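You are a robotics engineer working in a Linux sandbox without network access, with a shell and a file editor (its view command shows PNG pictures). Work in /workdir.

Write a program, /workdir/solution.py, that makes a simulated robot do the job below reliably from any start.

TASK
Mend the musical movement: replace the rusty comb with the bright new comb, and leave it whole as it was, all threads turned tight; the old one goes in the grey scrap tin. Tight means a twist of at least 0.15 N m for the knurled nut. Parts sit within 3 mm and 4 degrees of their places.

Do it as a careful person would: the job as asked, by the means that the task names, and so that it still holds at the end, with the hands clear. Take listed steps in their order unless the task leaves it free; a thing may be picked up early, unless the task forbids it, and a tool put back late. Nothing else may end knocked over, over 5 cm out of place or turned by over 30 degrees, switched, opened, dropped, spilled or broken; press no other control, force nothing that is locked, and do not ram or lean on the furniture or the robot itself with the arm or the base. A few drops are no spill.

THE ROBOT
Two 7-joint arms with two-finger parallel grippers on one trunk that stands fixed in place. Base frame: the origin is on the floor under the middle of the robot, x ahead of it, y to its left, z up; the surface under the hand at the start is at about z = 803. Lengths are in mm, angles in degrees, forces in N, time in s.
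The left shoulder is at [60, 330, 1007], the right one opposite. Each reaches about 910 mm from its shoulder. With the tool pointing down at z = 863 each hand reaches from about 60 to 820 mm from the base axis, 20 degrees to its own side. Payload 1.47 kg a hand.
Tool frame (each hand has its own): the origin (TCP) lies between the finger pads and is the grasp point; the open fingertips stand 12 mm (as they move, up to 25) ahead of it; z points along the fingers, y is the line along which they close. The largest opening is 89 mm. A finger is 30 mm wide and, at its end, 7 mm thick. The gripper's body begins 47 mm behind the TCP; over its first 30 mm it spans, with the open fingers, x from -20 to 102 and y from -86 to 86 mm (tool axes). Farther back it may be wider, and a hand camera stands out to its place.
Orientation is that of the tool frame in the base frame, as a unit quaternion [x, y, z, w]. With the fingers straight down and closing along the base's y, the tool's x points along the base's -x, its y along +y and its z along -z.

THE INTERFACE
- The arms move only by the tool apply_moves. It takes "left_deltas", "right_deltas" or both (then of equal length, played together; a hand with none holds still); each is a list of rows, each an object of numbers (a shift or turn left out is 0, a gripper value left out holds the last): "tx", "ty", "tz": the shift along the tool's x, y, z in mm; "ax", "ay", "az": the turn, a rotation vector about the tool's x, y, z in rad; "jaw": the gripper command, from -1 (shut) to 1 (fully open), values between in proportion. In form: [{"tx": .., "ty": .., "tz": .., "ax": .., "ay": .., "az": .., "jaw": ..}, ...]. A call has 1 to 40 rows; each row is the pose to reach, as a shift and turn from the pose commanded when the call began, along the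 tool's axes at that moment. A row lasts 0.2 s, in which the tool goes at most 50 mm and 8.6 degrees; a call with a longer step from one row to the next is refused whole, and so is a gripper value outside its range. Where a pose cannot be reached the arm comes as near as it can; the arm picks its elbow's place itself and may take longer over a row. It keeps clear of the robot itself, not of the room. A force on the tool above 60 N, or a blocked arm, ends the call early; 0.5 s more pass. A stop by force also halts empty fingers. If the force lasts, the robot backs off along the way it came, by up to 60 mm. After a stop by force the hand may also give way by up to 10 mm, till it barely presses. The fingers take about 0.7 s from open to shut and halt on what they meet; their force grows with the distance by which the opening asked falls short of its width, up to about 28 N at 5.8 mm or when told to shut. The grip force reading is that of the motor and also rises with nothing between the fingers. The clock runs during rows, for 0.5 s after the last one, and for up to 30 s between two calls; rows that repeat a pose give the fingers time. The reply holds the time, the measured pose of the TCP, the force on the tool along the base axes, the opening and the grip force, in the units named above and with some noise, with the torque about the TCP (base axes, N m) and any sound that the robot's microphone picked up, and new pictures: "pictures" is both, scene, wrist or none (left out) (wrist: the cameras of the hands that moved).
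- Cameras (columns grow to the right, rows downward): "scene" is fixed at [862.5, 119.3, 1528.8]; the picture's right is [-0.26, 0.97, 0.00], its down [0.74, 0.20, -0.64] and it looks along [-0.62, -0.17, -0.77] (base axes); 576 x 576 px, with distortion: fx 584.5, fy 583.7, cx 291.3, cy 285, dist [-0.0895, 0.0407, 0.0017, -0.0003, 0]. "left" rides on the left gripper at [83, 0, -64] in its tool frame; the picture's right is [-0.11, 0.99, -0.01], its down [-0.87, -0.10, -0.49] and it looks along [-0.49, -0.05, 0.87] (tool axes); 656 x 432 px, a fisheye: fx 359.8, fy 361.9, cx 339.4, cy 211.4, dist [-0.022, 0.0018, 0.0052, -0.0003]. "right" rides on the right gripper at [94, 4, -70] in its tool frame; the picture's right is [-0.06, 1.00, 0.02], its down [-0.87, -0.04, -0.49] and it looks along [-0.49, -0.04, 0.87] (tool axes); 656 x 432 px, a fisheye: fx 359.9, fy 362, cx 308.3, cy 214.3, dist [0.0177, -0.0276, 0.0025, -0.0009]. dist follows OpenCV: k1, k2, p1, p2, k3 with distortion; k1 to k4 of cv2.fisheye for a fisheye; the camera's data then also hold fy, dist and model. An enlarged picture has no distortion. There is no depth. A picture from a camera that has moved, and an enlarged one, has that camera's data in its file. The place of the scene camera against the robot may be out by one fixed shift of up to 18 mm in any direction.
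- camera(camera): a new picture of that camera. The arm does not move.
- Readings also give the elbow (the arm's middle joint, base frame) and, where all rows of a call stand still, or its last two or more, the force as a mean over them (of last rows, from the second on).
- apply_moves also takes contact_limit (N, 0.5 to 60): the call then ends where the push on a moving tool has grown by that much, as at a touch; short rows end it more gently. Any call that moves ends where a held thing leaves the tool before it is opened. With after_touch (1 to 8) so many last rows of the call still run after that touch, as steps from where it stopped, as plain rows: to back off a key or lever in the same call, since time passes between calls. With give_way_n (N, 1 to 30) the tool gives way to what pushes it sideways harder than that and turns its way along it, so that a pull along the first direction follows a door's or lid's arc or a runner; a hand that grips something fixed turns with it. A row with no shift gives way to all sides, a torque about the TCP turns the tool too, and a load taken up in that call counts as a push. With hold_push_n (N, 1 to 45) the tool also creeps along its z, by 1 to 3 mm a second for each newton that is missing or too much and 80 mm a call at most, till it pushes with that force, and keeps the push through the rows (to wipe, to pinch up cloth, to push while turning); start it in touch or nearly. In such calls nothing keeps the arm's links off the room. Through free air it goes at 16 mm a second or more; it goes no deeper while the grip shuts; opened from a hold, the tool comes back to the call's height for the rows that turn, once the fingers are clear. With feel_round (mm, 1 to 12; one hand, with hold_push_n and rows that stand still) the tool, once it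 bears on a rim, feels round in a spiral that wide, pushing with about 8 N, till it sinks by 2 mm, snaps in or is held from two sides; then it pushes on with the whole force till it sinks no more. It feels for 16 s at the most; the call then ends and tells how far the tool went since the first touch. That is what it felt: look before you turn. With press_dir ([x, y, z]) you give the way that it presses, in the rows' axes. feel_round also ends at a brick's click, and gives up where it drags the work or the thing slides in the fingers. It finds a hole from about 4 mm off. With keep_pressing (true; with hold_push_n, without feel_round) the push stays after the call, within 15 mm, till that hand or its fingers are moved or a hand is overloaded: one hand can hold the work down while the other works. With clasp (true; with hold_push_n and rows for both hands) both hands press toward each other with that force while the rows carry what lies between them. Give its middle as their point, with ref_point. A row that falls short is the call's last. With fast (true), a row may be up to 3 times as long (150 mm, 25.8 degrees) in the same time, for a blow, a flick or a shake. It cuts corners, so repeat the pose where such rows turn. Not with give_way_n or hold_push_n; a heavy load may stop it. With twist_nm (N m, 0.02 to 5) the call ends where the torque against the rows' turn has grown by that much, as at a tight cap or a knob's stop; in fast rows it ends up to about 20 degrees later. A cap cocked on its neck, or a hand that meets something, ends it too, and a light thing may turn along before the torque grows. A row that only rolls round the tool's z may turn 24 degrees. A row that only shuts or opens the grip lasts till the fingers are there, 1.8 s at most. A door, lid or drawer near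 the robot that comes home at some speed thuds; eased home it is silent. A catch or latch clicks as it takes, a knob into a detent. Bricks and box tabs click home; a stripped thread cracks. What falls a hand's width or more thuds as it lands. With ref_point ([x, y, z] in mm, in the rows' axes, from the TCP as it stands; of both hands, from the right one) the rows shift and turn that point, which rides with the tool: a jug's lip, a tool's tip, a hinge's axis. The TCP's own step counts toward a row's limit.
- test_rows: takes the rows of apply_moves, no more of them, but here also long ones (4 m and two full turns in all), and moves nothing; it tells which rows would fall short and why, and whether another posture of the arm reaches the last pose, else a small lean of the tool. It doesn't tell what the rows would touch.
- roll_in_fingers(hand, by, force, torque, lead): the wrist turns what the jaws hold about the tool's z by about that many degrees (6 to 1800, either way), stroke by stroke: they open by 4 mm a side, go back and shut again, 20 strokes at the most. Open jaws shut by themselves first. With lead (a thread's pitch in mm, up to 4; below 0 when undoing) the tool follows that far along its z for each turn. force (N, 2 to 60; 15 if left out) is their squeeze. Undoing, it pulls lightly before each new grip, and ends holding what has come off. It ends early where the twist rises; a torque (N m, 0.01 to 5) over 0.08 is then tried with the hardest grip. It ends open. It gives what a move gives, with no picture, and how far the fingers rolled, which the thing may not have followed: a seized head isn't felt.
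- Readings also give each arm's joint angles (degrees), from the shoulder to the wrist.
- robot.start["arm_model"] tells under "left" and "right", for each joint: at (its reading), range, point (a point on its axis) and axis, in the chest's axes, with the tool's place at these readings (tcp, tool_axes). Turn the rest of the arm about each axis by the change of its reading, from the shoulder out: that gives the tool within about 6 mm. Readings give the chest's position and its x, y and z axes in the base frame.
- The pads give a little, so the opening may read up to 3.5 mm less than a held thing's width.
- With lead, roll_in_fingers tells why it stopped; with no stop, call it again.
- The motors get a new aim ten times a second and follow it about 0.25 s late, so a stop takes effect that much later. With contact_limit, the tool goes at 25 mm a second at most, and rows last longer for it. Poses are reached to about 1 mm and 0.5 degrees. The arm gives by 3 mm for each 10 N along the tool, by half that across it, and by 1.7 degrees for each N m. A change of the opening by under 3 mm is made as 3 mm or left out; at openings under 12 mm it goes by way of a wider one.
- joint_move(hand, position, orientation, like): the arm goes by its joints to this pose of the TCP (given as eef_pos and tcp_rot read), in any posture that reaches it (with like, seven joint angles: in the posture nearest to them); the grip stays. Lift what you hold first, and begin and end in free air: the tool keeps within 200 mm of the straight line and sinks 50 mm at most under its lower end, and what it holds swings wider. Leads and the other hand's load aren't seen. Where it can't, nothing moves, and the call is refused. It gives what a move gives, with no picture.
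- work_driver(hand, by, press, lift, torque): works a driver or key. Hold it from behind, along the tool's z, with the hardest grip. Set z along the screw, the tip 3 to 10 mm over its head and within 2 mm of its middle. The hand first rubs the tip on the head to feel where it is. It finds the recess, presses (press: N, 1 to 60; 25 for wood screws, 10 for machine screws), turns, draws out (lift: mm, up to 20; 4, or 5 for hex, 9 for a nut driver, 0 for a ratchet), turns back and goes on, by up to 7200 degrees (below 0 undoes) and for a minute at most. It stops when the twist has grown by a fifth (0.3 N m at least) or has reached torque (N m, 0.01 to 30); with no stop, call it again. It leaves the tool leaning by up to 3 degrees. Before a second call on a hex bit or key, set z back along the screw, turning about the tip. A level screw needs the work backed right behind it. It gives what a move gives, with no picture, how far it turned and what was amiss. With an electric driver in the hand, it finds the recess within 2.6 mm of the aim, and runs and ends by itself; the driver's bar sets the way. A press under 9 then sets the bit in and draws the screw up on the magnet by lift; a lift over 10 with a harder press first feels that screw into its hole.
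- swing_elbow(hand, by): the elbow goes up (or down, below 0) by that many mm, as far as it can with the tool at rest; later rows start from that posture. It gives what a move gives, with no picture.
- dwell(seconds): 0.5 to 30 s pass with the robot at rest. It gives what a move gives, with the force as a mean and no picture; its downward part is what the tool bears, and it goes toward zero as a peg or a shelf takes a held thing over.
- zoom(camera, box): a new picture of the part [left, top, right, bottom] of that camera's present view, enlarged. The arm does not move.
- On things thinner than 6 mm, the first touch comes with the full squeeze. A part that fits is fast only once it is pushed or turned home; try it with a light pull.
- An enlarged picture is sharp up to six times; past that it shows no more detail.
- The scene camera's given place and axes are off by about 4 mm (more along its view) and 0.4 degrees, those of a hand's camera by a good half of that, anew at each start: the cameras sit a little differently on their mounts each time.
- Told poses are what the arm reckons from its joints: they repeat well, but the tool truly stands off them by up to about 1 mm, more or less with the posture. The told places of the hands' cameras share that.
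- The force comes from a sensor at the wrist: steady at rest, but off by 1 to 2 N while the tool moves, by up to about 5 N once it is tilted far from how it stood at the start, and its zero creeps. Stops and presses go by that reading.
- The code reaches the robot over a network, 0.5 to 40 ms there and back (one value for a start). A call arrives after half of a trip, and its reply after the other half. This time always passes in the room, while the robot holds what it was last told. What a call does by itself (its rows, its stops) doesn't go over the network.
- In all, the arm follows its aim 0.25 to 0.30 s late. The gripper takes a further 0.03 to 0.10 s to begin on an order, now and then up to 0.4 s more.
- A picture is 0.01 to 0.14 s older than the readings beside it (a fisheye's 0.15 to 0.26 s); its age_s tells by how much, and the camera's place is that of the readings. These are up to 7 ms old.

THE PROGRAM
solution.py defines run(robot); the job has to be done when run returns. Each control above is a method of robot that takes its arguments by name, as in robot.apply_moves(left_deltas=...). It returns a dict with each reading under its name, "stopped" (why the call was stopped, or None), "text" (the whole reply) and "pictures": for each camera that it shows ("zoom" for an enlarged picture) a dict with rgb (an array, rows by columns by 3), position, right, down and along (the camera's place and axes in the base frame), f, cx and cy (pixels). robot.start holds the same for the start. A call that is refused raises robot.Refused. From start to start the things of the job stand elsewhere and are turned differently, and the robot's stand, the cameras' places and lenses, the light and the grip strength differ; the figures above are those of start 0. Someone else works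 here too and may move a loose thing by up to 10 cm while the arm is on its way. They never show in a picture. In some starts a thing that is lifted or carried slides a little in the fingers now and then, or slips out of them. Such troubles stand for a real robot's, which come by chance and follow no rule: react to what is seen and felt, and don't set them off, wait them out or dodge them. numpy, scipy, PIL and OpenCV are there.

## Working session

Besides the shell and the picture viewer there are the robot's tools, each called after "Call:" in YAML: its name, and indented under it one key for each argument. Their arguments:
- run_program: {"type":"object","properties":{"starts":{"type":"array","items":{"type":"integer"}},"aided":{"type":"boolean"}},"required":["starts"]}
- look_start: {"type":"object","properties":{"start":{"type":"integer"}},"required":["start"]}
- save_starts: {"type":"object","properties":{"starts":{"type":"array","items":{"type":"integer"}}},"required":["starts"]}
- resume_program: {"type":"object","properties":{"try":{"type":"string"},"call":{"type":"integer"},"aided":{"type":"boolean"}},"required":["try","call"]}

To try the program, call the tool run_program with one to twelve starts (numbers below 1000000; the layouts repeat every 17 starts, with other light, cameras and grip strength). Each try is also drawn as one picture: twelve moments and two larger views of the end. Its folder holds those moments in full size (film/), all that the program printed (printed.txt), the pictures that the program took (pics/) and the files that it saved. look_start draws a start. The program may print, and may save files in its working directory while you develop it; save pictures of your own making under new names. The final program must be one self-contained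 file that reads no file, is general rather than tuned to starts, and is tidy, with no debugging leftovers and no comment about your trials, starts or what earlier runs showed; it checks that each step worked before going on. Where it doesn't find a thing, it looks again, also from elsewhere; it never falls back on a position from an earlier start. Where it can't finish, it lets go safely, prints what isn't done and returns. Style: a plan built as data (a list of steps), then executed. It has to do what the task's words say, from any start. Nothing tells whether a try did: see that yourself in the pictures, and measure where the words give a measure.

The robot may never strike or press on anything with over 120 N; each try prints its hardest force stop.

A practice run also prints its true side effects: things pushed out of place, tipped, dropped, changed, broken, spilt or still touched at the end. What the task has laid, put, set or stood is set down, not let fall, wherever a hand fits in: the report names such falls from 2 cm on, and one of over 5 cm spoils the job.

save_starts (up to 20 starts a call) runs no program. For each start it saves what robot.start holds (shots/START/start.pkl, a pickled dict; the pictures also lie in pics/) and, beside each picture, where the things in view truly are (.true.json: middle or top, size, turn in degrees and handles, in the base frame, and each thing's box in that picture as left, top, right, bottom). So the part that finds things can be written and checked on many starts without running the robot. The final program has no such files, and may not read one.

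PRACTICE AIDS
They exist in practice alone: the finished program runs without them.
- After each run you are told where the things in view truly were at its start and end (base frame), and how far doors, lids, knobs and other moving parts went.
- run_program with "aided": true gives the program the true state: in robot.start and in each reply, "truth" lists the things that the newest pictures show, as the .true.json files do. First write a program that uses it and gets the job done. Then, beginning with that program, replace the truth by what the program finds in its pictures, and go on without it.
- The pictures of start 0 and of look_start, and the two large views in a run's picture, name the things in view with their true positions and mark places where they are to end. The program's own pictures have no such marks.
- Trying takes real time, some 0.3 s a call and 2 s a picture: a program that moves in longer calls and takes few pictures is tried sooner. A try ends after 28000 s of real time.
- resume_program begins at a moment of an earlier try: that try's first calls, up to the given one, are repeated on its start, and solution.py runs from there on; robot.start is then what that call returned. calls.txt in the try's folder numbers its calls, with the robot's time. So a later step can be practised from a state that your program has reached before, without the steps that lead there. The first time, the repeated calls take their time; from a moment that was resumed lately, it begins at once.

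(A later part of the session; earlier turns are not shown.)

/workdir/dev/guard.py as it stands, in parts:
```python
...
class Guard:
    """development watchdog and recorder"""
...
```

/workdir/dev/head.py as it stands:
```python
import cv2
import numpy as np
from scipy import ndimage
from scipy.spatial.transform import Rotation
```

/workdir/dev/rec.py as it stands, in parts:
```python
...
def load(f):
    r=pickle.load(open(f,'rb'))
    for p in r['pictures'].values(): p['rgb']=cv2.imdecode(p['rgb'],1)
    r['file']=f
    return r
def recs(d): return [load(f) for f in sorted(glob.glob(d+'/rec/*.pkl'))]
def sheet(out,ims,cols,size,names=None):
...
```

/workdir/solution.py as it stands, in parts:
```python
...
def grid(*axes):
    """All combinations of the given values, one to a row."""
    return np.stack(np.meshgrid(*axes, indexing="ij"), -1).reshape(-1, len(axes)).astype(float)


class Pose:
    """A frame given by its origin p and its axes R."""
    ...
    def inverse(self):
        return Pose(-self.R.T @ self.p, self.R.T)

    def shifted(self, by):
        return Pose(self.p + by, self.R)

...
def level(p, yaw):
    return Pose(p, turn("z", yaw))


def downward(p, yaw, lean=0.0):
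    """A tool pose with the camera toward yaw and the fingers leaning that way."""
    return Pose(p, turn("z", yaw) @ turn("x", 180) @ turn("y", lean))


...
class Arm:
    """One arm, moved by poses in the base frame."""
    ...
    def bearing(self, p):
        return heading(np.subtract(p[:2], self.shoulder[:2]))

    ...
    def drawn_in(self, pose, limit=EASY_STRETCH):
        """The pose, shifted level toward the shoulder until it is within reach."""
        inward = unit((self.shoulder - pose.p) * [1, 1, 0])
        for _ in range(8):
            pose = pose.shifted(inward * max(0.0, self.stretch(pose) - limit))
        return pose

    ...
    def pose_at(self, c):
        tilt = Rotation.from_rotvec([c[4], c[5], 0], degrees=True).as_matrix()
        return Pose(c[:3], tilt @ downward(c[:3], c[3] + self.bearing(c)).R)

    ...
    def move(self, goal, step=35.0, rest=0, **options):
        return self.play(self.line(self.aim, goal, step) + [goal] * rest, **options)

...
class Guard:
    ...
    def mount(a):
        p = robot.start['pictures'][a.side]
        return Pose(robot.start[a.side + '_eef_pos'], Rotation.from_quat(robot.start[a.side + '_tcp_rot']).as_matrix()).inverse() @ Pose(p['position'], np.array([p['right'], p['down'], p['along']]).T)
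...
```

View /workdir/dev/m2.png

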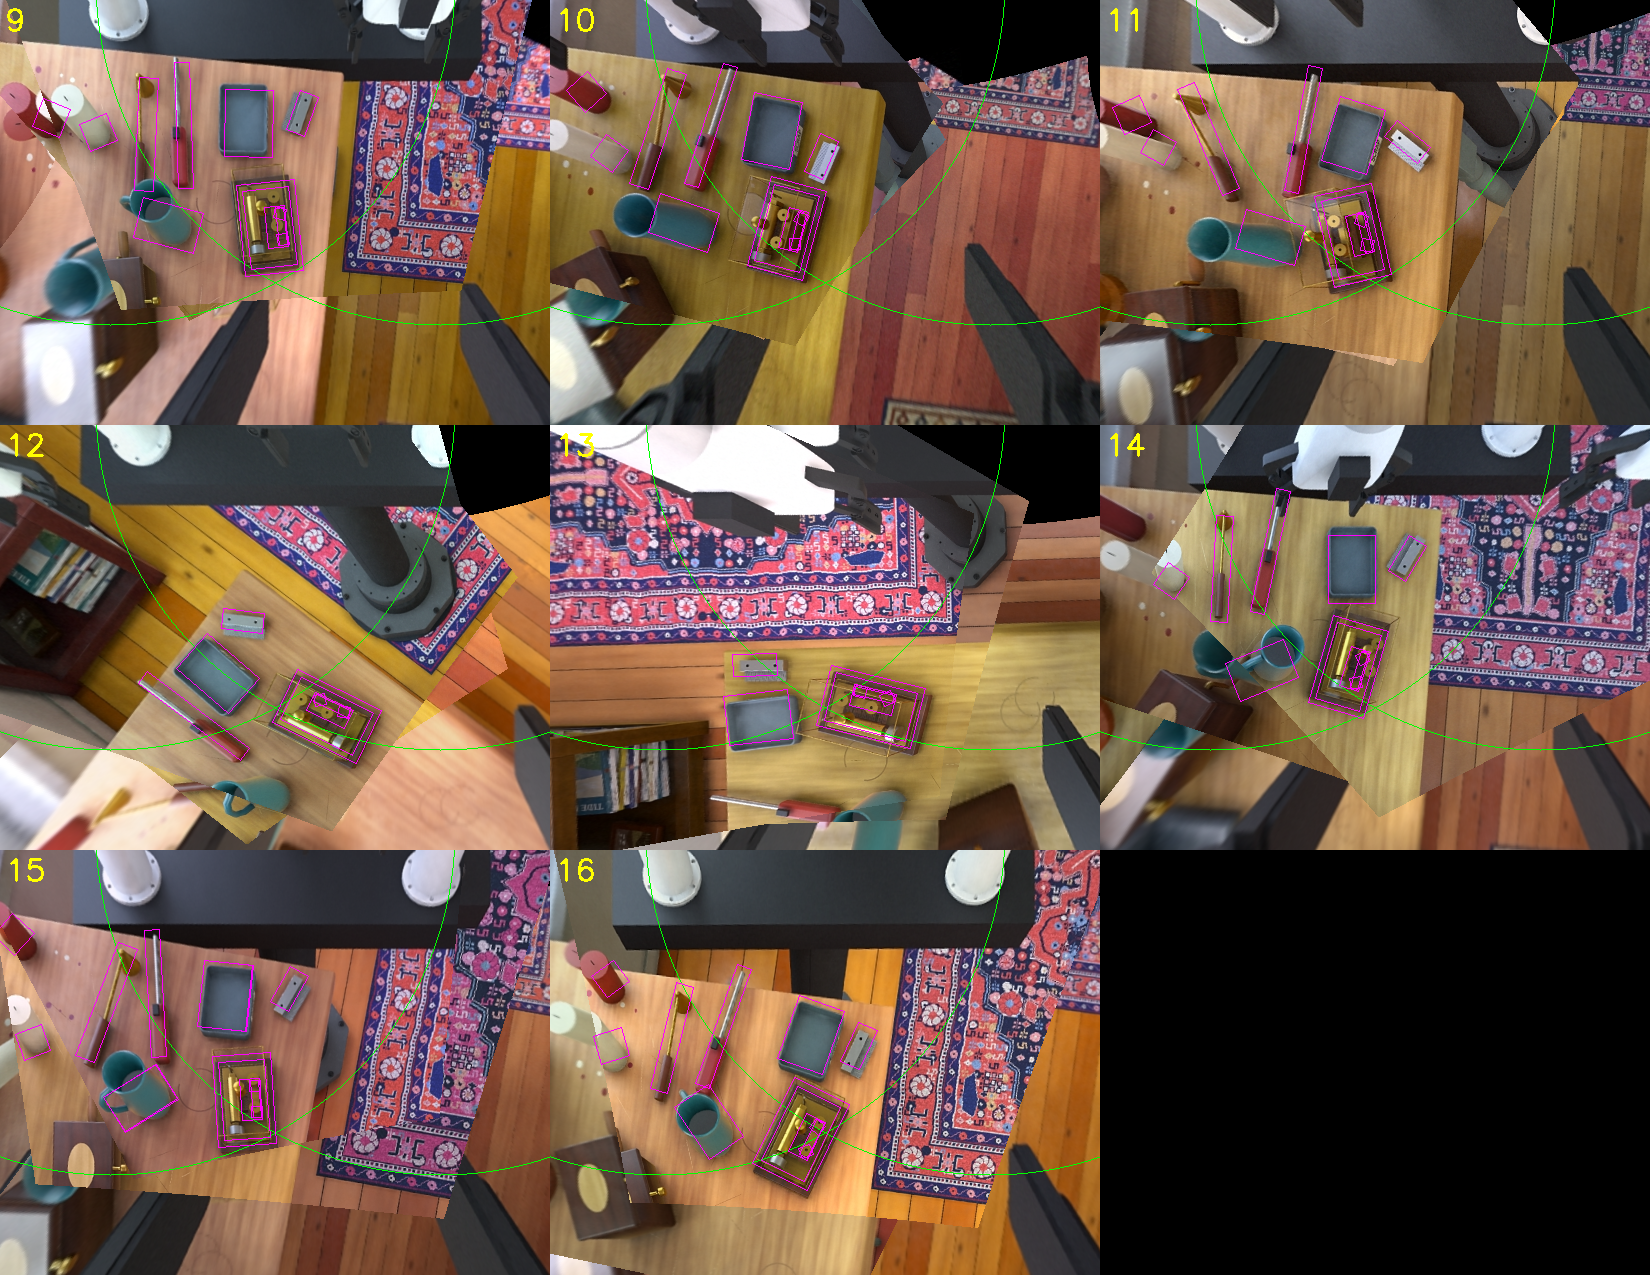

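```bash
cd /workdir && cat > dev/parts/30_camera.py <<'E'


# ----------------------------------------------------------------- pictures

class View:
    """A picture with the place and the lens of its camera."""

    def __init__(self, picture):
        self.picture, self.rgb = picture, picture["rgb"]
        self.pose = Pose(picture["position"], np.transpose([picture[k] for k in ("right", "down", "along")]))
        self.size = np.array(self.rgb.shape[1::-1])
        self.hand = []

    def project(self, points):
        """The pixels of these points, and which of them lie in the picture."""
        lens = self.picture
        local = self.pose.inverse()(points)
        flat = local[..., :2] / np.maximum(local[..., 2:], 1e-3)
        r = np.linalg.norm(flat, axis=-1, keepdims=True) + 1e-9
        inside, k = local[..., 2] > 5, lens.get("dist")
        if lens.get("model") == "fisheye":
            t = np.arctan(r)
            flat = flat * t / r * np.polyval([*k[3::-1], 1], t * t)
            inside &= t[..., 0] < 1.0
        elif k is not None:
            x, y, s = flat[..., :1], flat[..., 1:], r * r
            skew = np.concatenate([2 * k[2] * x * y + k[3] * (s + 2 * x * x),
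                                   2 * k[3] * x * y + k[2] * (s + 2 * y * y)], -1)
            flat = flat * np.polyval([k[4], k[1], k[0], 1], s) + skew
            inside &= r[..., 0] < 1.0
        pixels = flat * [lens["f"], lens.get("fy", lens["f"])] + [lens["cx"], lens["cy"]]
        return pixels, inside & np.all((pixels >= 1) & (pixels <= self.size - 2), -1)
E
cat > /tmp/main.py <<'E'

def run(robot):
    robot = Guard(robot, 60, 400)
    T = {t['name']: t for t in robot.start['truth']}
    arms = [Arm(robot, s) for s in ('left', 'right')]
    for a in arms:
        a.lens = View(robot.start['pictures'][a.side]); a.mount = a.pose.inverse() @ a.lens.pose
    def park(a):
        sg = np.sign(a.shoulder[1]); r = a.move(a.pose_at([300, sg * 420, 1150, -sg * 100, 0, 0]))
        if r: print('park', r)
    def camera_at(A, c, roll=0, lean=30, **kw):
        t = downward([0, 0, 0], A.bearing(c) + roll, lean)
        r = A.move(A.drawn_in(t.shifted(np.array(c) - t(A.mount.p))), rest=2, **kw)
        if r: print('move', r)
    def zoom(A, points):
        A.lens.pose = A.pose @ A.mount; uv, _ = A.lens.project(points)
        box = np.r_[np.maximum(uv.min(0) - 5, 0), np.minimum(uv.max(0) + 5, [656, 432])].round().astype(int).tolist()
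        robot.zoom(camera=A.side, box=box)
    park(arms[1]); robot.tag = 'survey'
    for A in arms:
        sg = np.sign(A.shoulder[1])
        for x, y in ((440, 100), (750, 100), (720, 320), (470, 320)):
            camera_at(A, [x, sg * y, 803 + 430], pictures='wrist')
            for t in A.reply['truth']: T[t['name']] = t
        park(A)
    for name, h, half in (('musical movement', 280, (105, 70)), ('grey scrap tin', 220, (80, 60))):
        o = level(T[name]['centre'], T[name]['yaw']); z0 = T[name]['foot_top_z'][0]
        A = min(arms, key=lambda a: np.linalg.norm(a.shoulder - o.p)); robot.tag = name.split()[-1]
        camera_at(A, np.r_[o.p[:2], z0 + h]); zoom(A, o(grid([-half[0], half[0]], [-half[1], half[1]], [-20, 40]))); park(A)
E
cat dev/head.py dev/parts/*.py dev/guard.py /tmp/main.py > solution.py; python3 -c "import solution"; python3 - <<'E'
import sys; sys.path.insert(0,'/workdir/dev')
from rec import *
for r in recs('/workdir/runs/010_start1')[::4]:
    for c,p in r['pictures'].items(): print(c,{k:v for k,v in p.items() if k not in('rgb','right','down','along')})
E
```

```text
scene {'position': array([ 881.1,  441.7, 1458.8]), 'f': 590.1, 'cx': 293.9, 'cy': 296.3, 'fy': 589.6, 'dist': array([-0.0975,  0.0186, -0.0004,  0.0006,  0.    ]), 'model': 'radial', 'age_s': 0.114}
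right {'position': array([ 294.2,  -97.9, 1142.4]), 'f': 342.6, 'cx': 325.2, 'cy': 208.5, 'fy': 344.6, 'dist': array([-0.0061, -0.0212,  0.0085, -0.0009]), 'model': 'fisheye', 'age_s': 0.239}
left {'position': array([ 300.7,  257.9, 1163.8]), 'f': 350.3, 'cx': 335.6, 'cy': 216.1, 'fy': 352.3, 'dist': array([-0.0324, -0.002 ,  0.0057, -0.001 ]), 'model': 'fisheye', 'age_s': 0.201}
left {'position': array([ 724.8,  206.6, 1221.5]), 'f': 350.3, 'cx': 335.6, 'cy': 216.1, 'fy': 352.3, 'dist': array([-0.0324, -0.002 ,  0.0057, -0.001 ]), 'model': 'fisheye', 'age_s': 0.194}
zoom {'position': array([ 603.3,  -45.8, 1004. ]), 'f': 1067.8, 'cx': 276.0, 'cy': 422.1, 'age_s': 0.191}
```

Call:
run_program:
  starts: [106,107,109,110,112,114,115,116,117,118]
  aided: true

```text
start 106: the program ran to its end; ended at 45 s after 17 calls; force stops 0; side effects: none; picture: runs/011_start106/film.png
truly, at the start (base frame, mm): bright new comb middle [636.0, -98.0, 801.0], turned 4.0 degrees; brass clamp bar middle [597.0, -190.0, 851.0], turned 152.0 degrees; clear dust cover middle [586.0, -211.0, 860.0], turned 152.0 degrees; knurled nut middle [622.0, -202.0, 863.0], turned 38.0 degrees; knurled nut middle [573.0, -177.0, 861.0], turned 152.0 degrees; rusty comb middle [592.0, -199.0, 841.0], turned 152.0 degrees; scrap tin top [374.0, -134.0, 798.0], turned 169.0 degrees; lighter trigger middle [383.0, -301.0, 825.0], slid to -0.0 (shut 0.0, open 3.0); long gas lighter middle [352.0, -295.0, 807.0], turned 168.0 degrees; grey scrap tin middle [374.0, -134.0, 805.0], turned 169.0 degrees; candle snuffer middle [381.0, -403.0, 812.0], turned 141.0 degrees; plant jug middle [540.0, -418.0, 855.0], turned -115.0 degrees; pillar candle middle [361.0, -545.0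, 845.0], turned 143.0 degrees; musical movement middle [586.0, -211.0, 830.0], turned 152.0 degrees
truly, at the end (base frame, mm): bright new comb middle [636.0, -98.0, 801.0], turned 4.0 degrees; brass clamp bar middle [597.0, -190.0, 851.0], turned 152.0 degrees; clear dust cover middle [586.0, -211.0, 860.0], turned 152.0 degrees; knurled nut middle [622.0, -202.0, 863.0], turned 38.0 degrees; knurled nut middle [573.0, -177.0, 861.0], turned 152.0 degrees; rusty comb middle [592.0, -199.0, 841.0], turned 152.0 degrees; scrap tin top [374.0, -134.0, 798.0], turned 169.0 degrees; pillar candle middle [361.0, -545.0, 845.0], turned 143.0 degrees; lighter trigger middle [383.0, -301.0, 825.0], slid to -0.0 (shut 0.0, open 3.0); candle snuffer middle [381.0, -403.0, 812.0], turned 141.0 degrees; pillar candle middle [250.0, -592.0, 828.0], turned 141.0 degrees; long gas lighter middle [352.0, -295.0, 807.0], turned 168.0 degrees; plant jug middle [540.0, -418.0, 855.0], turned -115.0 degrees; music box crank middle [580.0, -478.0, 818.0], turned to -0.0 degrees (shut 0.0, open 360.0)
truly, parts that move: lighter trigger slides from 0 (shut) to 3 (open) mm: -0 at the start, -0 to -0 on the way, -0 at the end; music box crank turns from 0 (shut) to 360 (open) degrees: -0 at the start, -0 to -0 on the way, -0 at the end; music box lid turns from 0 (shut) to 100 (open) degrees: -0 at the start, -0 to -0 on the way, -0 at the end; typewriter carriage slides from 0 (shut) to 137 (open) mm: 0 at the start, 0 to 0 on the way, 0 at the end

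start 107: the program ran to its end; ended at 47 s after 17 calls; force stops 0; side effects: none; picture: runs/011_start107/film.png
truly, at the start (base frame, mm): bright new comb middle [559.0, 122.0, 812.0], turned -136.0 degrees; brass clamp bar middle [596.0, 23.0, 862.0], turned -135.0 degrees; clear dust cover middle [614.0, 6.0, 870.0], turned -135.0 degrees; knurled nut middle [615.0, 43.0, 872.0], turned -135.0 degrees; knurled nut middle [577.0, 4.0, 873.0], turned 69.0 degrees; rusty comb middle [604.0, 16.0, 852.0], turned -135.0 degrees; scrap tin top [469.0, -141.0, 810.0], turned 133.0 degrees; grey scrap tin middle [469.0, -141.0, 817.0], turned 133.0 degrees; musical movement middle [614.0, 6.0, 841.0], turned -135.0 degrees; lighter trigger middle [575.0, -235.0, 837.0], slid to -0.0 (shut 0.0, open 3.0); long gas lighter middle [554.0, -259.0, 818.0], turned -131.0 degrees
truly, at the end (base frame, mm): bright new comb middle [559.0, 122.0, 812.0], turned -136.0 degrees; brass clamp bar middle [596.0, 23.0, 862.0], turned -135.0 degrees; clear dust cover middle [614.0, 6.0, 870.0], turned -135.0 degrees; knurled nut middle [615.0, 43.0, 872.0], turned -135.0 degrees; knurled nut middle [577.0, 4.0, 873.0], turned 69.0 degrees; rusty comb middle [604.0, 16.0, 852.0], turned -135.0 degrees; scrap tin top [469.0, -141.0, 810.0], turned 133.0 degrees
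truly, parts that move: lighter trigger slides from 0 (shut) to 3 (open) mm: -0 at the start, -0 to -0 on the way, -0 at the end; music box lid turns from 0 (shut) to 100 (open) degrees: -0 at the start, -0 to -0 on the way, -0 at the end; music box crank turns from 0 (shut) to 360 (open) degrees: -0 at the start, -0 to -0 on the way, -0 at the end

start 109: the program ran to its end; ended at 48 s after 17 calls; force stops 0; side effects: none; picture: runs/011_start109/film.png
truly, at the start (base frame, mm): bright new comb middle [508.0, -32.0, 806.0], turned -118.0 degrees; brass clamp bar middle [643.0, 77.0, 856.0], turned -113.0 degrees; clear dust cover middle [665.0, 67.0, 865.0], turned -113.0 degrees; knurled nut middle [654.0, 102.0, 867.0], turned -180.0 degrees; knurled nut middle [633.0, 52.0, 867.0], turned -113.0 degrees; rusty comb middle [652.0, 73.0, 846.0], turned -113.0 degrees; scrap tin top [587.0, -126.0, 804.0], turned 46.0 degrees; grey scrap tin middle [587.0, -126.0, 811.0], turned 46.0 degrees; musical movement middle [665.0, 67.0, 836.0], turned -113.0 degrees; lighter trigger middle [722.0, -191.0, 831.0], slid to -0.0 (shut 0.0, open 3.0)
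truly, at the end (base frame, mm): bright new comb middle [508.0, -32.0, 806.0], turned -118.0 degrees; brass clamp bar middle [643.0, 77.0, 856.0], turned -113.0 degrees; clear dust cover middle [665.0, 67.0, 865.0], turned -113.0 degrees; knurled nut middle [654.0, 102.0, 867.0], turned -180.0 degrees; knurled nut middle [633.0, 52.0, 867.0], turned -113.0 degrees; rusty comb middle [652.0, 73.0, 846.0], turned -113.0 degrees; scrap tin top [587.0, -126.0, 804.0], turned 46.0 degrees
truly, parts that move: lighter trigger slides from 0 (shut) to 3 (open) mm: -0 at the start, -0 to -0 on the way, -0 at the end; music box crank turns from 0 (shut) to 360 (open) degrees: -0 at the start, -0 to -0 on the way, -0 at the end; music box lid turns from 0 (shut) to 100 (open) degrees: -0 at the start, -0 to -0 on the way, -0 at the end

start 110: the program ran to its end; ended at 48 s after 17 calls; force stops 0; side effects: none; picture: runs/011_start110/film.png
truly, at the start (base frame, mm): bright new comb middle [448.0, 48.0, 813.0], turned 7.0 degrees; brass clamp bar middle [675.0, 58.0, 862.0], turned -156.0 degrees; clear dust cover middle [685.0, 36.0, 871.0], turned -156.0 degrees; knurled nut middle [700.0, 69.0, 873.0], turned -156.0 degrees; knurled nut middle [651.0, 47.0, 873.0], turned 174.0 degrees; rusty comb middle [679.0, 49.0, 853.0], turned -156.0 degrees; scrap tin top [506.0, -73.0, 811.0], turned -171.0 degrees; lighter trigger middle [521.0, -193.0, 837.0], slid to -0.0 (shut 0.0, open 3.0); grey scrap tin middle [506.0, -73.0, 818.0], turned -171.0 degrees; long gas lighter middle [489.0, -198.0, 819.0], turned -170.0 degrees; candle snuffer middle [614.0, -303.0, 824.0], turned -156.0 degrees; musical movement middle [685.0, 36.0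, 842.0], turned -156.0 degrees; pillar candle middle [655.0, -383.0, 860.0], turned -142.0 degrees
truly, at the end (base frame, mm): bright new comb middle [448.0, 48.0, 813.0], turned 7.0 degrees; brass clamp bar middle [675.0, 58.0, 862.0], turned -156.0 degrees; clear dust cover middle [685.0, 36.0, 871.0], turned -156.0 degrees; knurled nut middle [700.0, 69.0, 873.0], turned -156.0 degrees; knurled nut middle [651.0, 47.0, 873.0], turned 174.0 degrees; rusty comb middle [679.0, 49.0, 853.0], turned -156.0 degrees; scrap tin top [506.0, -73.0, 811.0], turned -171.0 degrees; lighter trigger middle [521.0, -193.0, 837.0], slid to -0.0 (shut 0.0, open 3.0)
truly, parts that move: lighter trigger slides from 0 (shut) to 3 (open) mm: -0 at the start, -0 to -0 on the way, -0 at the end; music box crank turns from 0 (shut) to 360 (open) degrees: -0 at the start, -0 to -0 on the way, -0 at the end; music box lid turns from 0 (shut) to 100 (open) degrees: -0 at the start, -0 to -0 on the way, -0 at the end

start 112: the program ran to its end; ended at 46 s after 17 calls; force stops 0; side effects: none; picture: runs/011_start112/film.png
truly, at the start (base frame, mm): bright new comb middle [413.0, -7.0, 805.0], turned 157.0 degrees; brass clamp bar middle [563.0, -53.0, 853.0], turned 165.0 degrees; clear dust cover middle [557.0, -76.0, 861.0], turned 165.0 degrees; knurled nut middle [588.0, -60.0, 864.0], turned -91.0 degrees; knurled nut middle [537.0, -47.0, 864.0], turned -33.0 degrees; rusty comb middle [560.0, -63.0, 843.0], turned 165.0 degrees; scrap tin top [362.0, -106.0, 803.0], turned 169.0 degrees; lighter trigger middle [381.0, -238.0, 830.0], slid to -0.0 (shut 0.0, open 3.0); plant jug middle [546.0, -282.0, 860.0], turned -108.0 degrees; long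 gas lighter middle [351.0, -228.0, 812.0], turned 162.0 degrees; candle snuffer middle [358.0, -334.0, 819.0], turned 162.0 degrees; pillar candle middle [407.0, -431.0, 850.0], turned 144.0 degrees; grey scrap tin middle [362.0, -106.0, 810.0], turned 169.0 degrees; musical movement middle [557.0, -76.0, 833.0], turned 165.0 degrees; music box crank middle [589.0, -438.0, 824.0], turned to -0.0 degrees (shut 0.0, open 360.0); music box lid middle [695.0, -381.0, 879.0], turned to -0.0 degrees (shut 0.0, open 100.0)
truly, at the end (base frame, mm): bright new comb middle [413.0, -7.0, 805.0], turned 157.0 degrees; brass clamp bar middle [563.0, -53.0, 853.0], turned 165.0 degrees; clear dust cover middle [557.0, -76.0, 861.0], turned 165.0 degrees; knurled nut middle [588.0, -60.0, 864.0], turned -91.0 degrees; knurled nut middle [537.0, -47.0, 864.0], turned -33.0 degrees; rusty comb middle [560.0, -63.0, 843.0], turned 165.0 degrees; scrap tin top [362.0, -106.0, 803.0], turned 169.0 degrees; pillar candle middle [407.0, -431.0, 850.0], turned 144.0 degrees; pillar candle middle [284.0, -477.0, 834.0], turned 132.0 degrees; candle snuffer middle [358.0, -334.0, 819.0], turned 162.0 degrees; lighter trigger middle [381.0, -238.0, 830.0], slid to -0.0 (shut 0.0, open 3.0); long gas lighter middle [351.0, -228.0, 812.0], turned 162.0 degrees; plant jug middle [546.0, -282.0, 860.0], turned -108.0 degrees; music box crank middle [589.0, -438.0, 824.0], turned to -0.0 degrees (shut 0.0, open 360.0)
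truly, parts that move: lighter trigger slides from 0 (shut) to 3 (open) mm: -0 at the start, -0 to -0 on the way, -0 at the end; music box crank turns from 0 (shut) to 360 (open) degrees: -0 at the start, -0 to -0 on the way, -0 at the end; music box lid turns from 0 (shut) to 100 (open) degrees: -0 at the start, -0 to -0 on the way, -0 at the end; typewriter stop key slides from 0 (shut) to 11 (open) mm: -0 at the start, -0 to -0 on the way, -0 at the end; typewriter comma key slides from 0 (shut) to 11 (open) mm: -0 at the start, -0 to -0 on the way, -0 at the end; typewriter L key slides from 0 (shut) to 11 (open) mm: -0 at the start, -0 to -0 on the way, -0 at the end; typewriter M key slides from 0 (shut) to 11 (open) mm: -0 at the start, -0 to -0 on the way, -0 at the end

start 114: the program ran to its end; ended at 47 s after 17 calls; force stops 0; side effects: none; picture: runs/011_start114/film.png
truly, at the start (base frame, mm): bright new comb middle [492.0, -64.0, 797.0], turned -96.0 degrees; brass clamp bar middle [662.0, 114.0, 845.0], turned -116.0 degrees; clear dust cover middle [683.0, 104.0, 854.0], turned -116.0 degrees; knurled nut middle [674.0, 138.0, 857.0], turned -100.0 degrees; knurled nut middle [650.0, 90.0, 856.0], turned 100.0 degrees; rusty comb middle [671.0, 110.0, 836.0], turned -116.0 degrees; scrap tin top [597.0, -114.0, 795.0], turned -131.0 degrees; grey scrap tin middle [597.0, -114.0, 801.0], turned -131.0 degrees; lighter trigger middle [701.0, -137.0, 821.0], slid to -0.0 (shut 0.0, open 3.0)
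truly, at the end (base frame, mm): bright new comb middle [492.0, -64.0, 797.0], turned -96.0 degrees; brass clamp bar middle [662.0, 114.0, 845.0], turned -116.0 degrees; clear dust cover middle [683.0, 104.0, 854.0], turned -116.0 degrees; knurled nut middle [674.0, 138.0, 857.0], turned -100.0 degrees; knurled nut middle [650.0, 90.0, 856.0], turned 100.0 degrees; rusty comb middle [671.0, 110.0, 836.0], turned -116.0 degrees; scrap tin top [597.0, -114.0, 795.0], turned -131.0 degrees
truly, parts that move: lighter trigger slides from 0 (shut) to 3 (open) mm: -0 at the start, -0 to -0 on the way, -0 at the end; music box lid turns from 0 (shut) to 100 (open) degrees: -0 at the start, -0 to -0 on the way, -0 at the end; music box crank turns from 0 (shut) to 360 (open) degrees: -0 at the start, -0 to -0 on the way, -0 at the end

start 115: the program ran to its end; ended at 48 s after 17 calls; force stops 0; side effects: none; picture: runs/011_start115/film.png
truly, at the start (base frame, mm): bright new comb middle [580.0, -140.0, 807.0], turned -89.0 degrees; brass clamp bar middle [640.0, 98.0, 858.0], turned -104.0 degrees; clear dust cover middle [664.0, 92.0, 867.0], turned -104.0 degrees; knurled nut middle [647.0, 125.0, 869.0], turned 24.0 degrees; knurled nut middle [633.0, 71.0, 869.0], turned -104.0 degrees; rusty comb middle [650.0, 96.0, 848.0], turned -104.0 degrees; scrap tin top [685.0, -133.0, 805.0], turned -83.0 degrees; grey scrap tin middle [685.0, -133.0, 812.0], turned -83.0 degrees; musical movement middle [664.0, 92.0, 837.0], turned -104.0 degrees
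truly, at the end (base frame, mm): bright new comb middle [580.0, -140.0, 807.0], turned -89.0 degrees; brass clamp bar middle [640.0, 98.0, 858.0], turned -104.0 degrees; clear dust cover middle [664.0, 92.0, 867.0], turned -104.0 degrees; knurled nut middle [647.0, 125.0, 869.0], turned 24.0 degrees; knurled nut middle [633.0, 71.0, 869.0], turned -104.0 degrees; rusty comb middle [650.0, 96.0, 848.0], turned -104.0 degrees; scrap tin top [685.0, -133.0, 805.0], turned -83.0 degrees
truly, parts that move: music box lid turns from 0 (shut) to 100 (open) degrees: -0 at the start, -0 to -0 on the way, -0 at the end; lighter trigger slides from 0 (shut) to 3 (open) mm: -0 at the start, -0 to -0 on the way, -0 at the end; music box crank turns from 0 (shut) to 360 (open) degrees: -0 at the start, -0 to -0 on the way, -0 at the end

start 116: the program ran to its end; ended at 47 s after 17 calls; force stops 0; side effects: none; picture: runs/011_start116/film.png
truly, at the start (base frame, mm): bright new comb middle [367.0, 65.0, 803.0], turned 149.0 degrees; brass clamp bar middle [591.0, -31.0, 851.0], turned 164.0 degrees; clear dust cover middle [584.0, -53.0, 859.0], turned 164.0 degrees; knurled nut middle [616.0, -38.0, 862.0], turned -169.0 degrees; knurled nut middle [566.0, -24.0, 861.0], turned -66.0 degrees; rusty comb middle [588.0, -40.0, 841.0], turned 164.0 degrees; scrap tin top [388.0, -46.0, 801.0], turned -180.0 degrees; lighter trigger middle [384.0, -215.0, 828.0], slid to -0.0 (shut 0.0, open 3.0); long gas lighter middle [353.0, -209.0, 809.0], turned 168.0 degrees; grey scrap tin middle [388.0, -46.0, 807.0], turned -180.0 degrees; candle snuffer middle [388.0, -306.0, 814.0], turned 177.0 degrees; plant jug middle [591.0, -226.0, 858.0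], turned -68.0 degrees; pillar candle middle [412.0, -407.0, 847.0], turned 145.0 degrees; musical movement middle [584.0, -53.0, 831.0], turned 164.0 degrees; music box crank middle [603.0, -278.0, 822.0], turned to -0.0 degrees (shut 0.0, open 360.0)
truly, at the end (base frame, mm): bright new comb middle [367.0, 65.0, 803.0], turned 149.0 degrees; brass clamp bar middle [591.0, -31.0, 851.0], turned 164.0 degrees; clear dust cover middle [584.0, -53.0, 859.0], turned 164.0 degrees; knurled nut middle [616.0, -38.0, 862.0], turned -169.0 degrees; knurled nut middle [566.0, -24.0, 861.0], turned -66.0 degrees; rusty comb middle [588.0, -40.0, 841.0], turned 164.0 degrees; scrap tin top [388.0, -46.0, 801.0], turned -180.0 degrees; pillar candle middle [412.0, -407.0, 847.0], turned 145.0 degrees; pillar candle middle [297.0, -511.0, 831.0], turned 156.0 degrees; candle snuffer middle [388.0, -306.0, 814.0], turned 177.0 degrees; lighter trigger middle [384.0, -215.0, 828.0], slid to -0.0 (shut 0.0, open 3.0); long gas lighter middle [353.0, -209.0, 809.0], turned 168.0 degrees
truly, parts that move: lighter trigger slides from 0 (shut) to 3 (open) mm: -0 at the start, -0 to -0 on the way, -0 at the end; music box crank turns from 0 (shut) to 360 (open) degrees: -0 at the start, -0 to -0 on the way, -0 at the end; music box lid turns from 0 (shut) to 100 (open) degrees: -0 at the start, -0 to -0 on the way, -0 at the end; typewriter stop key slides from 0 (shut) to 12 (open) mm: -0 at the start, -0 to -0 on the way, -0 at the end; typewriter P key slides from 0 (shut) to 12 (open) mm: -0 at the start, -0 to -0 on the way, -0 at the end; typewriter L key slides from 0 (shut) to 12 (open) mm: -0 at the start, -0 to -0 on the way, -0 at the end; typewriter comma key slides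 from 0 (shut) to 12 (open) mm: -0 at the start, -0 to -0 on the way, -0 at the end; typewriter 0 key slides from 0 (shut) to 12 (open) mm: -0 at the start, -0 to -0 on the way, -0 at the end

start 117: the program ran to its end; ended at 46 s after 17 calls; force stops 0; side effects: none; picture: runs/011_start117/film.png
truly, at the start (base frame, mm): bright new comb middle [378.0, 29.0, 810.0], turned -30.0 degrees; brass clamp bar middle [598.0, -38.0, 857.0], turned -176.0 degrees; clear dust cover middle [600.0, -61.0, 865.0], turned -176.0 degrees; knurled nut middle [624.0, -36.0, 867.0], turned -176.0 degrees; knurled nut middle [572.0, -40.0, 867.0], turned -176.0 degrees; rusty comb middle [599.0, -48.0, 848.0], turned -176.0 degrees; scrap tin top [392.0, -99.0, 808.0], turned 174.0 degrees; lighter trigger middle [418.0, -237.0, 834.0], slid to -0.0 (shut 0.0, open 3.0); long gas lighter middle [387.0, -239.0, 816.0], turned -177.0 degrees; plant jug middle [597.0, -268.0, 864.0], turned -58.0 degrees; candle snuffer middle [405.0, -337.0, 823.0], turned 159.0 degrees; grey scrap tin middle [392.0, -99.0, 815.0], turned 174.0 degrees; musical movement middle [600.0, -61.0, 837.0], turned -176.0 degrees; pillar candle middle [485.0, -484.0, 851.0], turned 110.0 degrees; music box crank middle [647.0, -364.0, 829.0], turned to -0.0 degrees (shut 0.0, open 360.0); pillar candle middle [269.0, -523.0, 837.0], turned 137.0 degrees
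truly, at the end (base frame, mm): bright new comb middle [378.0, 29.0, 810.0], turned -30.0 degrees; brass clamp bar middle [598.0, -38.0, 857.0], turned -176.0 degrees; clear dust cover middle [600.0, -61.0, 865.0], turned -176.0 degrees; knurled nut middle [624.0, -36.0, 867.0], turned -176.0 degrees; knurled nut middle [572.0, -40.0, 867.0], turned -176.0 degrees; rusty comb middle [599.0, -48.0, 848.0], turned -176.0 degrees; scrap tin top [392.0, -99.0, 808.0], turned 174.0 degrees; pillar candle middle [269.0, -523.0, 837.0], turned 137.0 degrees; pillar candle middle [485.0, -484.0, 851.0], turned 110.0 degrees; candle snuffer middle [405.0, -337.0, 823.0], turned 159.0 degrees; lighter trigger middle [418.0, -237.0, 834.0], slid to -0.0 (shut 0.0, open 3.0); long gas lighter middle [387.0, -239.0, 816.0], turned -177.0 degrees; plant jug middle [597.0, -268.0, 864.0], turned -58.0 degrees
truly, parts that move: lighter trigger slides from 0 (shut) to 3 (open) mm: -0 at the start, -0 to -0 on the way, -0 at the end; music box crank turns from 0 (shut) to 360 (open) degrees: -0 at the start, -0 to -0 on the way, -0 at the end; music box lid turns from 0 (shut) to 100 (open) degrees: -0 at the start, -0 to -0 on the way, -0 at the end; typewriter stop key slides from 0 (shut) to 12 (open) mm: -0 at the start, -0 to -0 on the way, -0 at the end

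start 118: the program ran to its end; ended at 48 s after 17 calls; force stops 0; side effects: none; picture: runs/011_start118/film.png
truly, at the start (base frame, mm): bright new comb middle [492.0, 68.0, 815.0], turned -25.0 degrees; brass clamp bar middle [678.0, -26.0, 864.0], turned 154.0 degrees; clear dust cover middle [668.0, -48.0, 873.0], turned 154.0 degrees; knurled nut middle [703.0, -38.0, 876.0], turned -159.0 degrees; knurled nut middle [654.0, -15.0, 876.0], turned 49.0 degrees; rusty comb middle [674.0, -36.0, 854.0], turned 154.0 degrees; scrap tin top [470.0, -28.0, 813.0], turned 161.0 degrees; lighter trigger middle [483.0, -214.0, 839.0], slid to -0.0 (shut 0.0, open 3.0); long gas lighter middle [453.0, -203.0, 821.0], turned 161.0 degrees; candle snuffer middle [476.0, -306.0, 826.0], turned 166.0 degrees; pillar candle middle [492.0, -427.0, 857.0], turned -163.0 degrees; pillar candle middle [358.0, -429.0, 841.0], turned -143.0 degrees; plant jug middle [644.0, -232.0, 869.0], turned -146.0 degrees; grey scrap tin middle [470.0, -28.0, 819.0], turned 161.0 degrees; musical movement middle [668.0, -48.0, 844.0], turned 154.0 degrees; music box crank middle [680.0, -407.0, 834.0], turned to -0.0 degrees (shut 0.0, open 360.0)
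truly, at the end (base frame, mm): bright new comb middle [492.0, 68.0, 815.0], turned -25.0 degrees; brass clamp bar middle [678.0, -26.0, 864.0], turned 154.0 degrees; clear dust cover middle [668.0, -48.0, 873.0], turned 154.0 degrees; knurled nut middle [703.0, -38.0, 876.0], turned -159.0 degrees; knurled nut middle [654.0, -15.0, 876.0], turned 49.0 degrees; rusty comb middle [674.0, -36.0, 854.0], turned 154.0 degrees; scrap tin top [470.0, -28.0, 813.0], turned 161.0 degrees; pillar candle middle [358.0, -429.0, 841.0], turned -143.0 degrees; pillar candle middle [492.0, -427.0, 857.0], turned -163.0 degrees; candle snuffer middle [476.0, -306.0, 826.0], turned 166.0 degrees; lighter trigger middle [483.0, -214.0, 839.0], slid to -0.0 (shut 0.0, open 3.0); long gas lighter middle [453.0, -203.0, 821.0], turned 161.0 degrees
truly, parts that move: lighter trigger slides from 0 (shut) to 3 (open) mm: -0 at the start, -0 to -0 on the way, -0 at the end; music box crank turns from 0 (shut) to 360 (open) degrees: -0 at the start, -0 to -0 on the way, -0 at the end; music box lid turns from 0 (shut) to 100 (open) degrees: -0 at the start, -0 to -0 on the way, -0 at the end
```

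```bash
cd /workdir
cat > dev/lib.py <<'E'
import glob as _g
from rec import *
for _f in ['/workdir/dev/head.py']+sorted(_g.glob('/workdir/dev/parts/*.py')): exec(compile(open(_f).read(),_f,'exec'))
def truths(R):
    T={}
    for r in R:
        for t in r['truth'] or []: T.setdefault(t['name'],t)
    return T
E
cat > /tmp/a.py <<'E'
import sys; sys.path.insert(0,'/workdir/dev')
from lib import *
R=recs('/workdir/runs/011_start'+sys.argv[1]); T=truths(R); z0=T['musical movement']['foot_top_z'][0]
X=grid(np.arange(150,1050,2.),np.arange(-550,550,2.),[z0]).reshape(450,550,3)
ims=[];st=[]
for r in R:
    if r['tag']=='survey':
        for p in r['pictures'].values():
            v=View(p); uv,ok=v.project(X); im=cv2.remap(v.rgb,uv.astype('f4'),None,1); im[~ok]=0; ims.append(im); f=im.astype('f4'); f[~ok]=np.nan; st.append(f)
ims.append(np.nan_to_num(np.nanmedian(st,0)).astype('u1'))
sheet('/workdir/dev/v.png',ims,3,550)
E
python3 /tmp/a.py 115 2>/dev/null
```

```text
(no output)
```

View /workdir/dev/v.png

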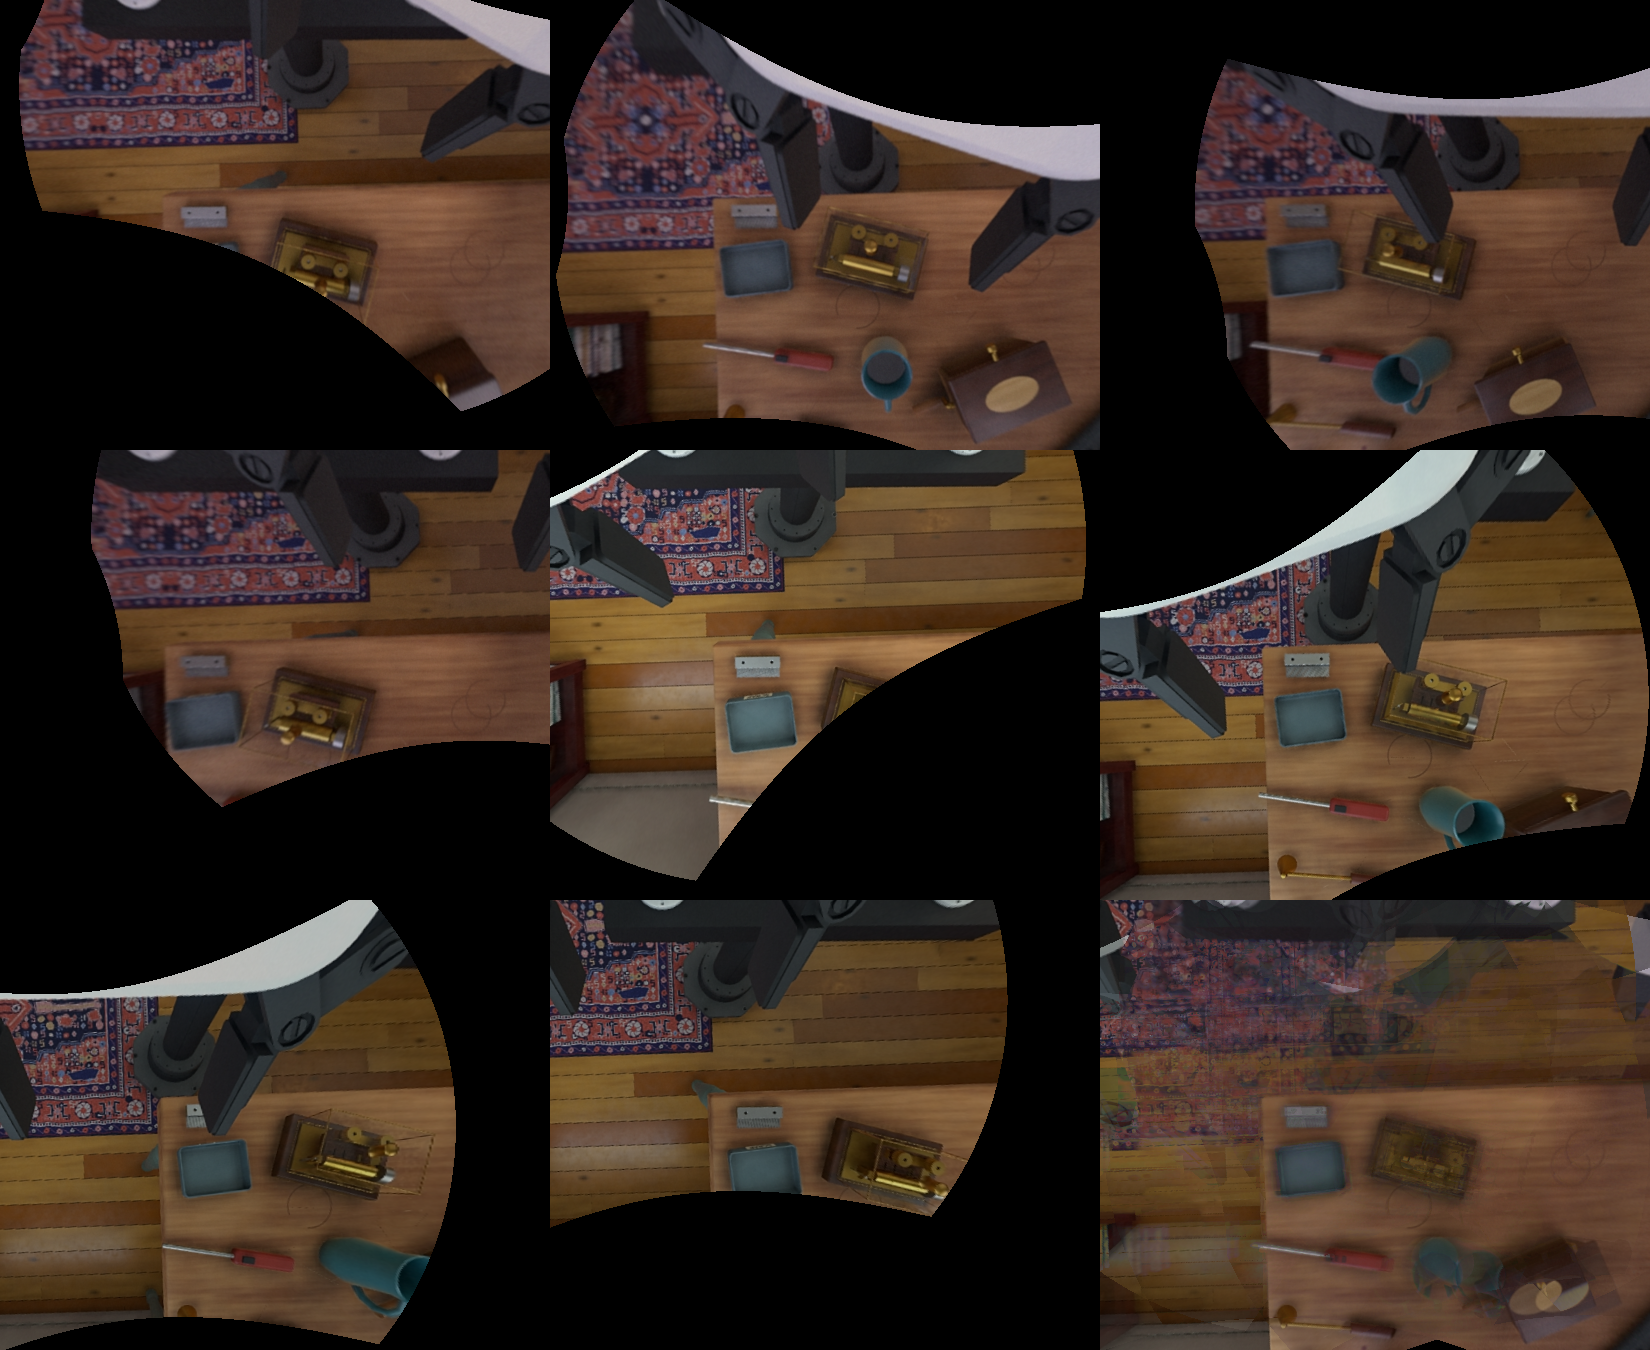

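```bash
cd /workdir && cat > /tmp/a.py <<'E'
import sys; sys.path.insert(0,'/workdir/dev')
from lib import *
def tool(s,side): return Pose(s[side+'_eef_pos'],Rotation.from_quat(s[side+'_tcp_rot']).as_matrix())
# mean picture rectified on planes of the tool frame
acc=[]
X1=grid([15],np.arange(-100,100,.2),np.arange(30,-70,-.2)).reshape(1000,500,3).transpose(1,0,2)
X2=grid(np.arange(-50,50,.2),[44.4],np.arange(30,-70,-.2)).reshape(500,500,3).transpose(1,0,2)
X=np.vstack([X1,np.hstack([X2*[1,-1,1],X2])])
op=[]
for i in range(35):
    s=pickle.load(open(f'/workdir/shots/{i}/start.pkl','rb'))
    for side in('left','right'):
        v=View(s['pictures'][side]); uv,ok=v.project(tool(s,side)(X)); im=cv2.remap(v.rgb,uv.astype('f4'),None,1).astype('f2'); im[~ok]=np.nan; acc.append(im[...,0]); op.append(s[side+'_opening'])
m=np.nan_to_num(np.nanmedian(np.array(acc),0)).astype('f4'); m=np.dstack([np.sqrt(m/255)*255]*3).astype('u1').copy()
for k in range(0,1000,50): m[k,::4]=(0,255,0); m[::4,k]=(0,255,0)
print(set(op))
sheet('/workdir/dev/v.png',[m],1,1000)
E
python3 /tmp/a.py 2>/dev/null
```

```text
{88.8, 89.0, 88.7, 88.9}
```

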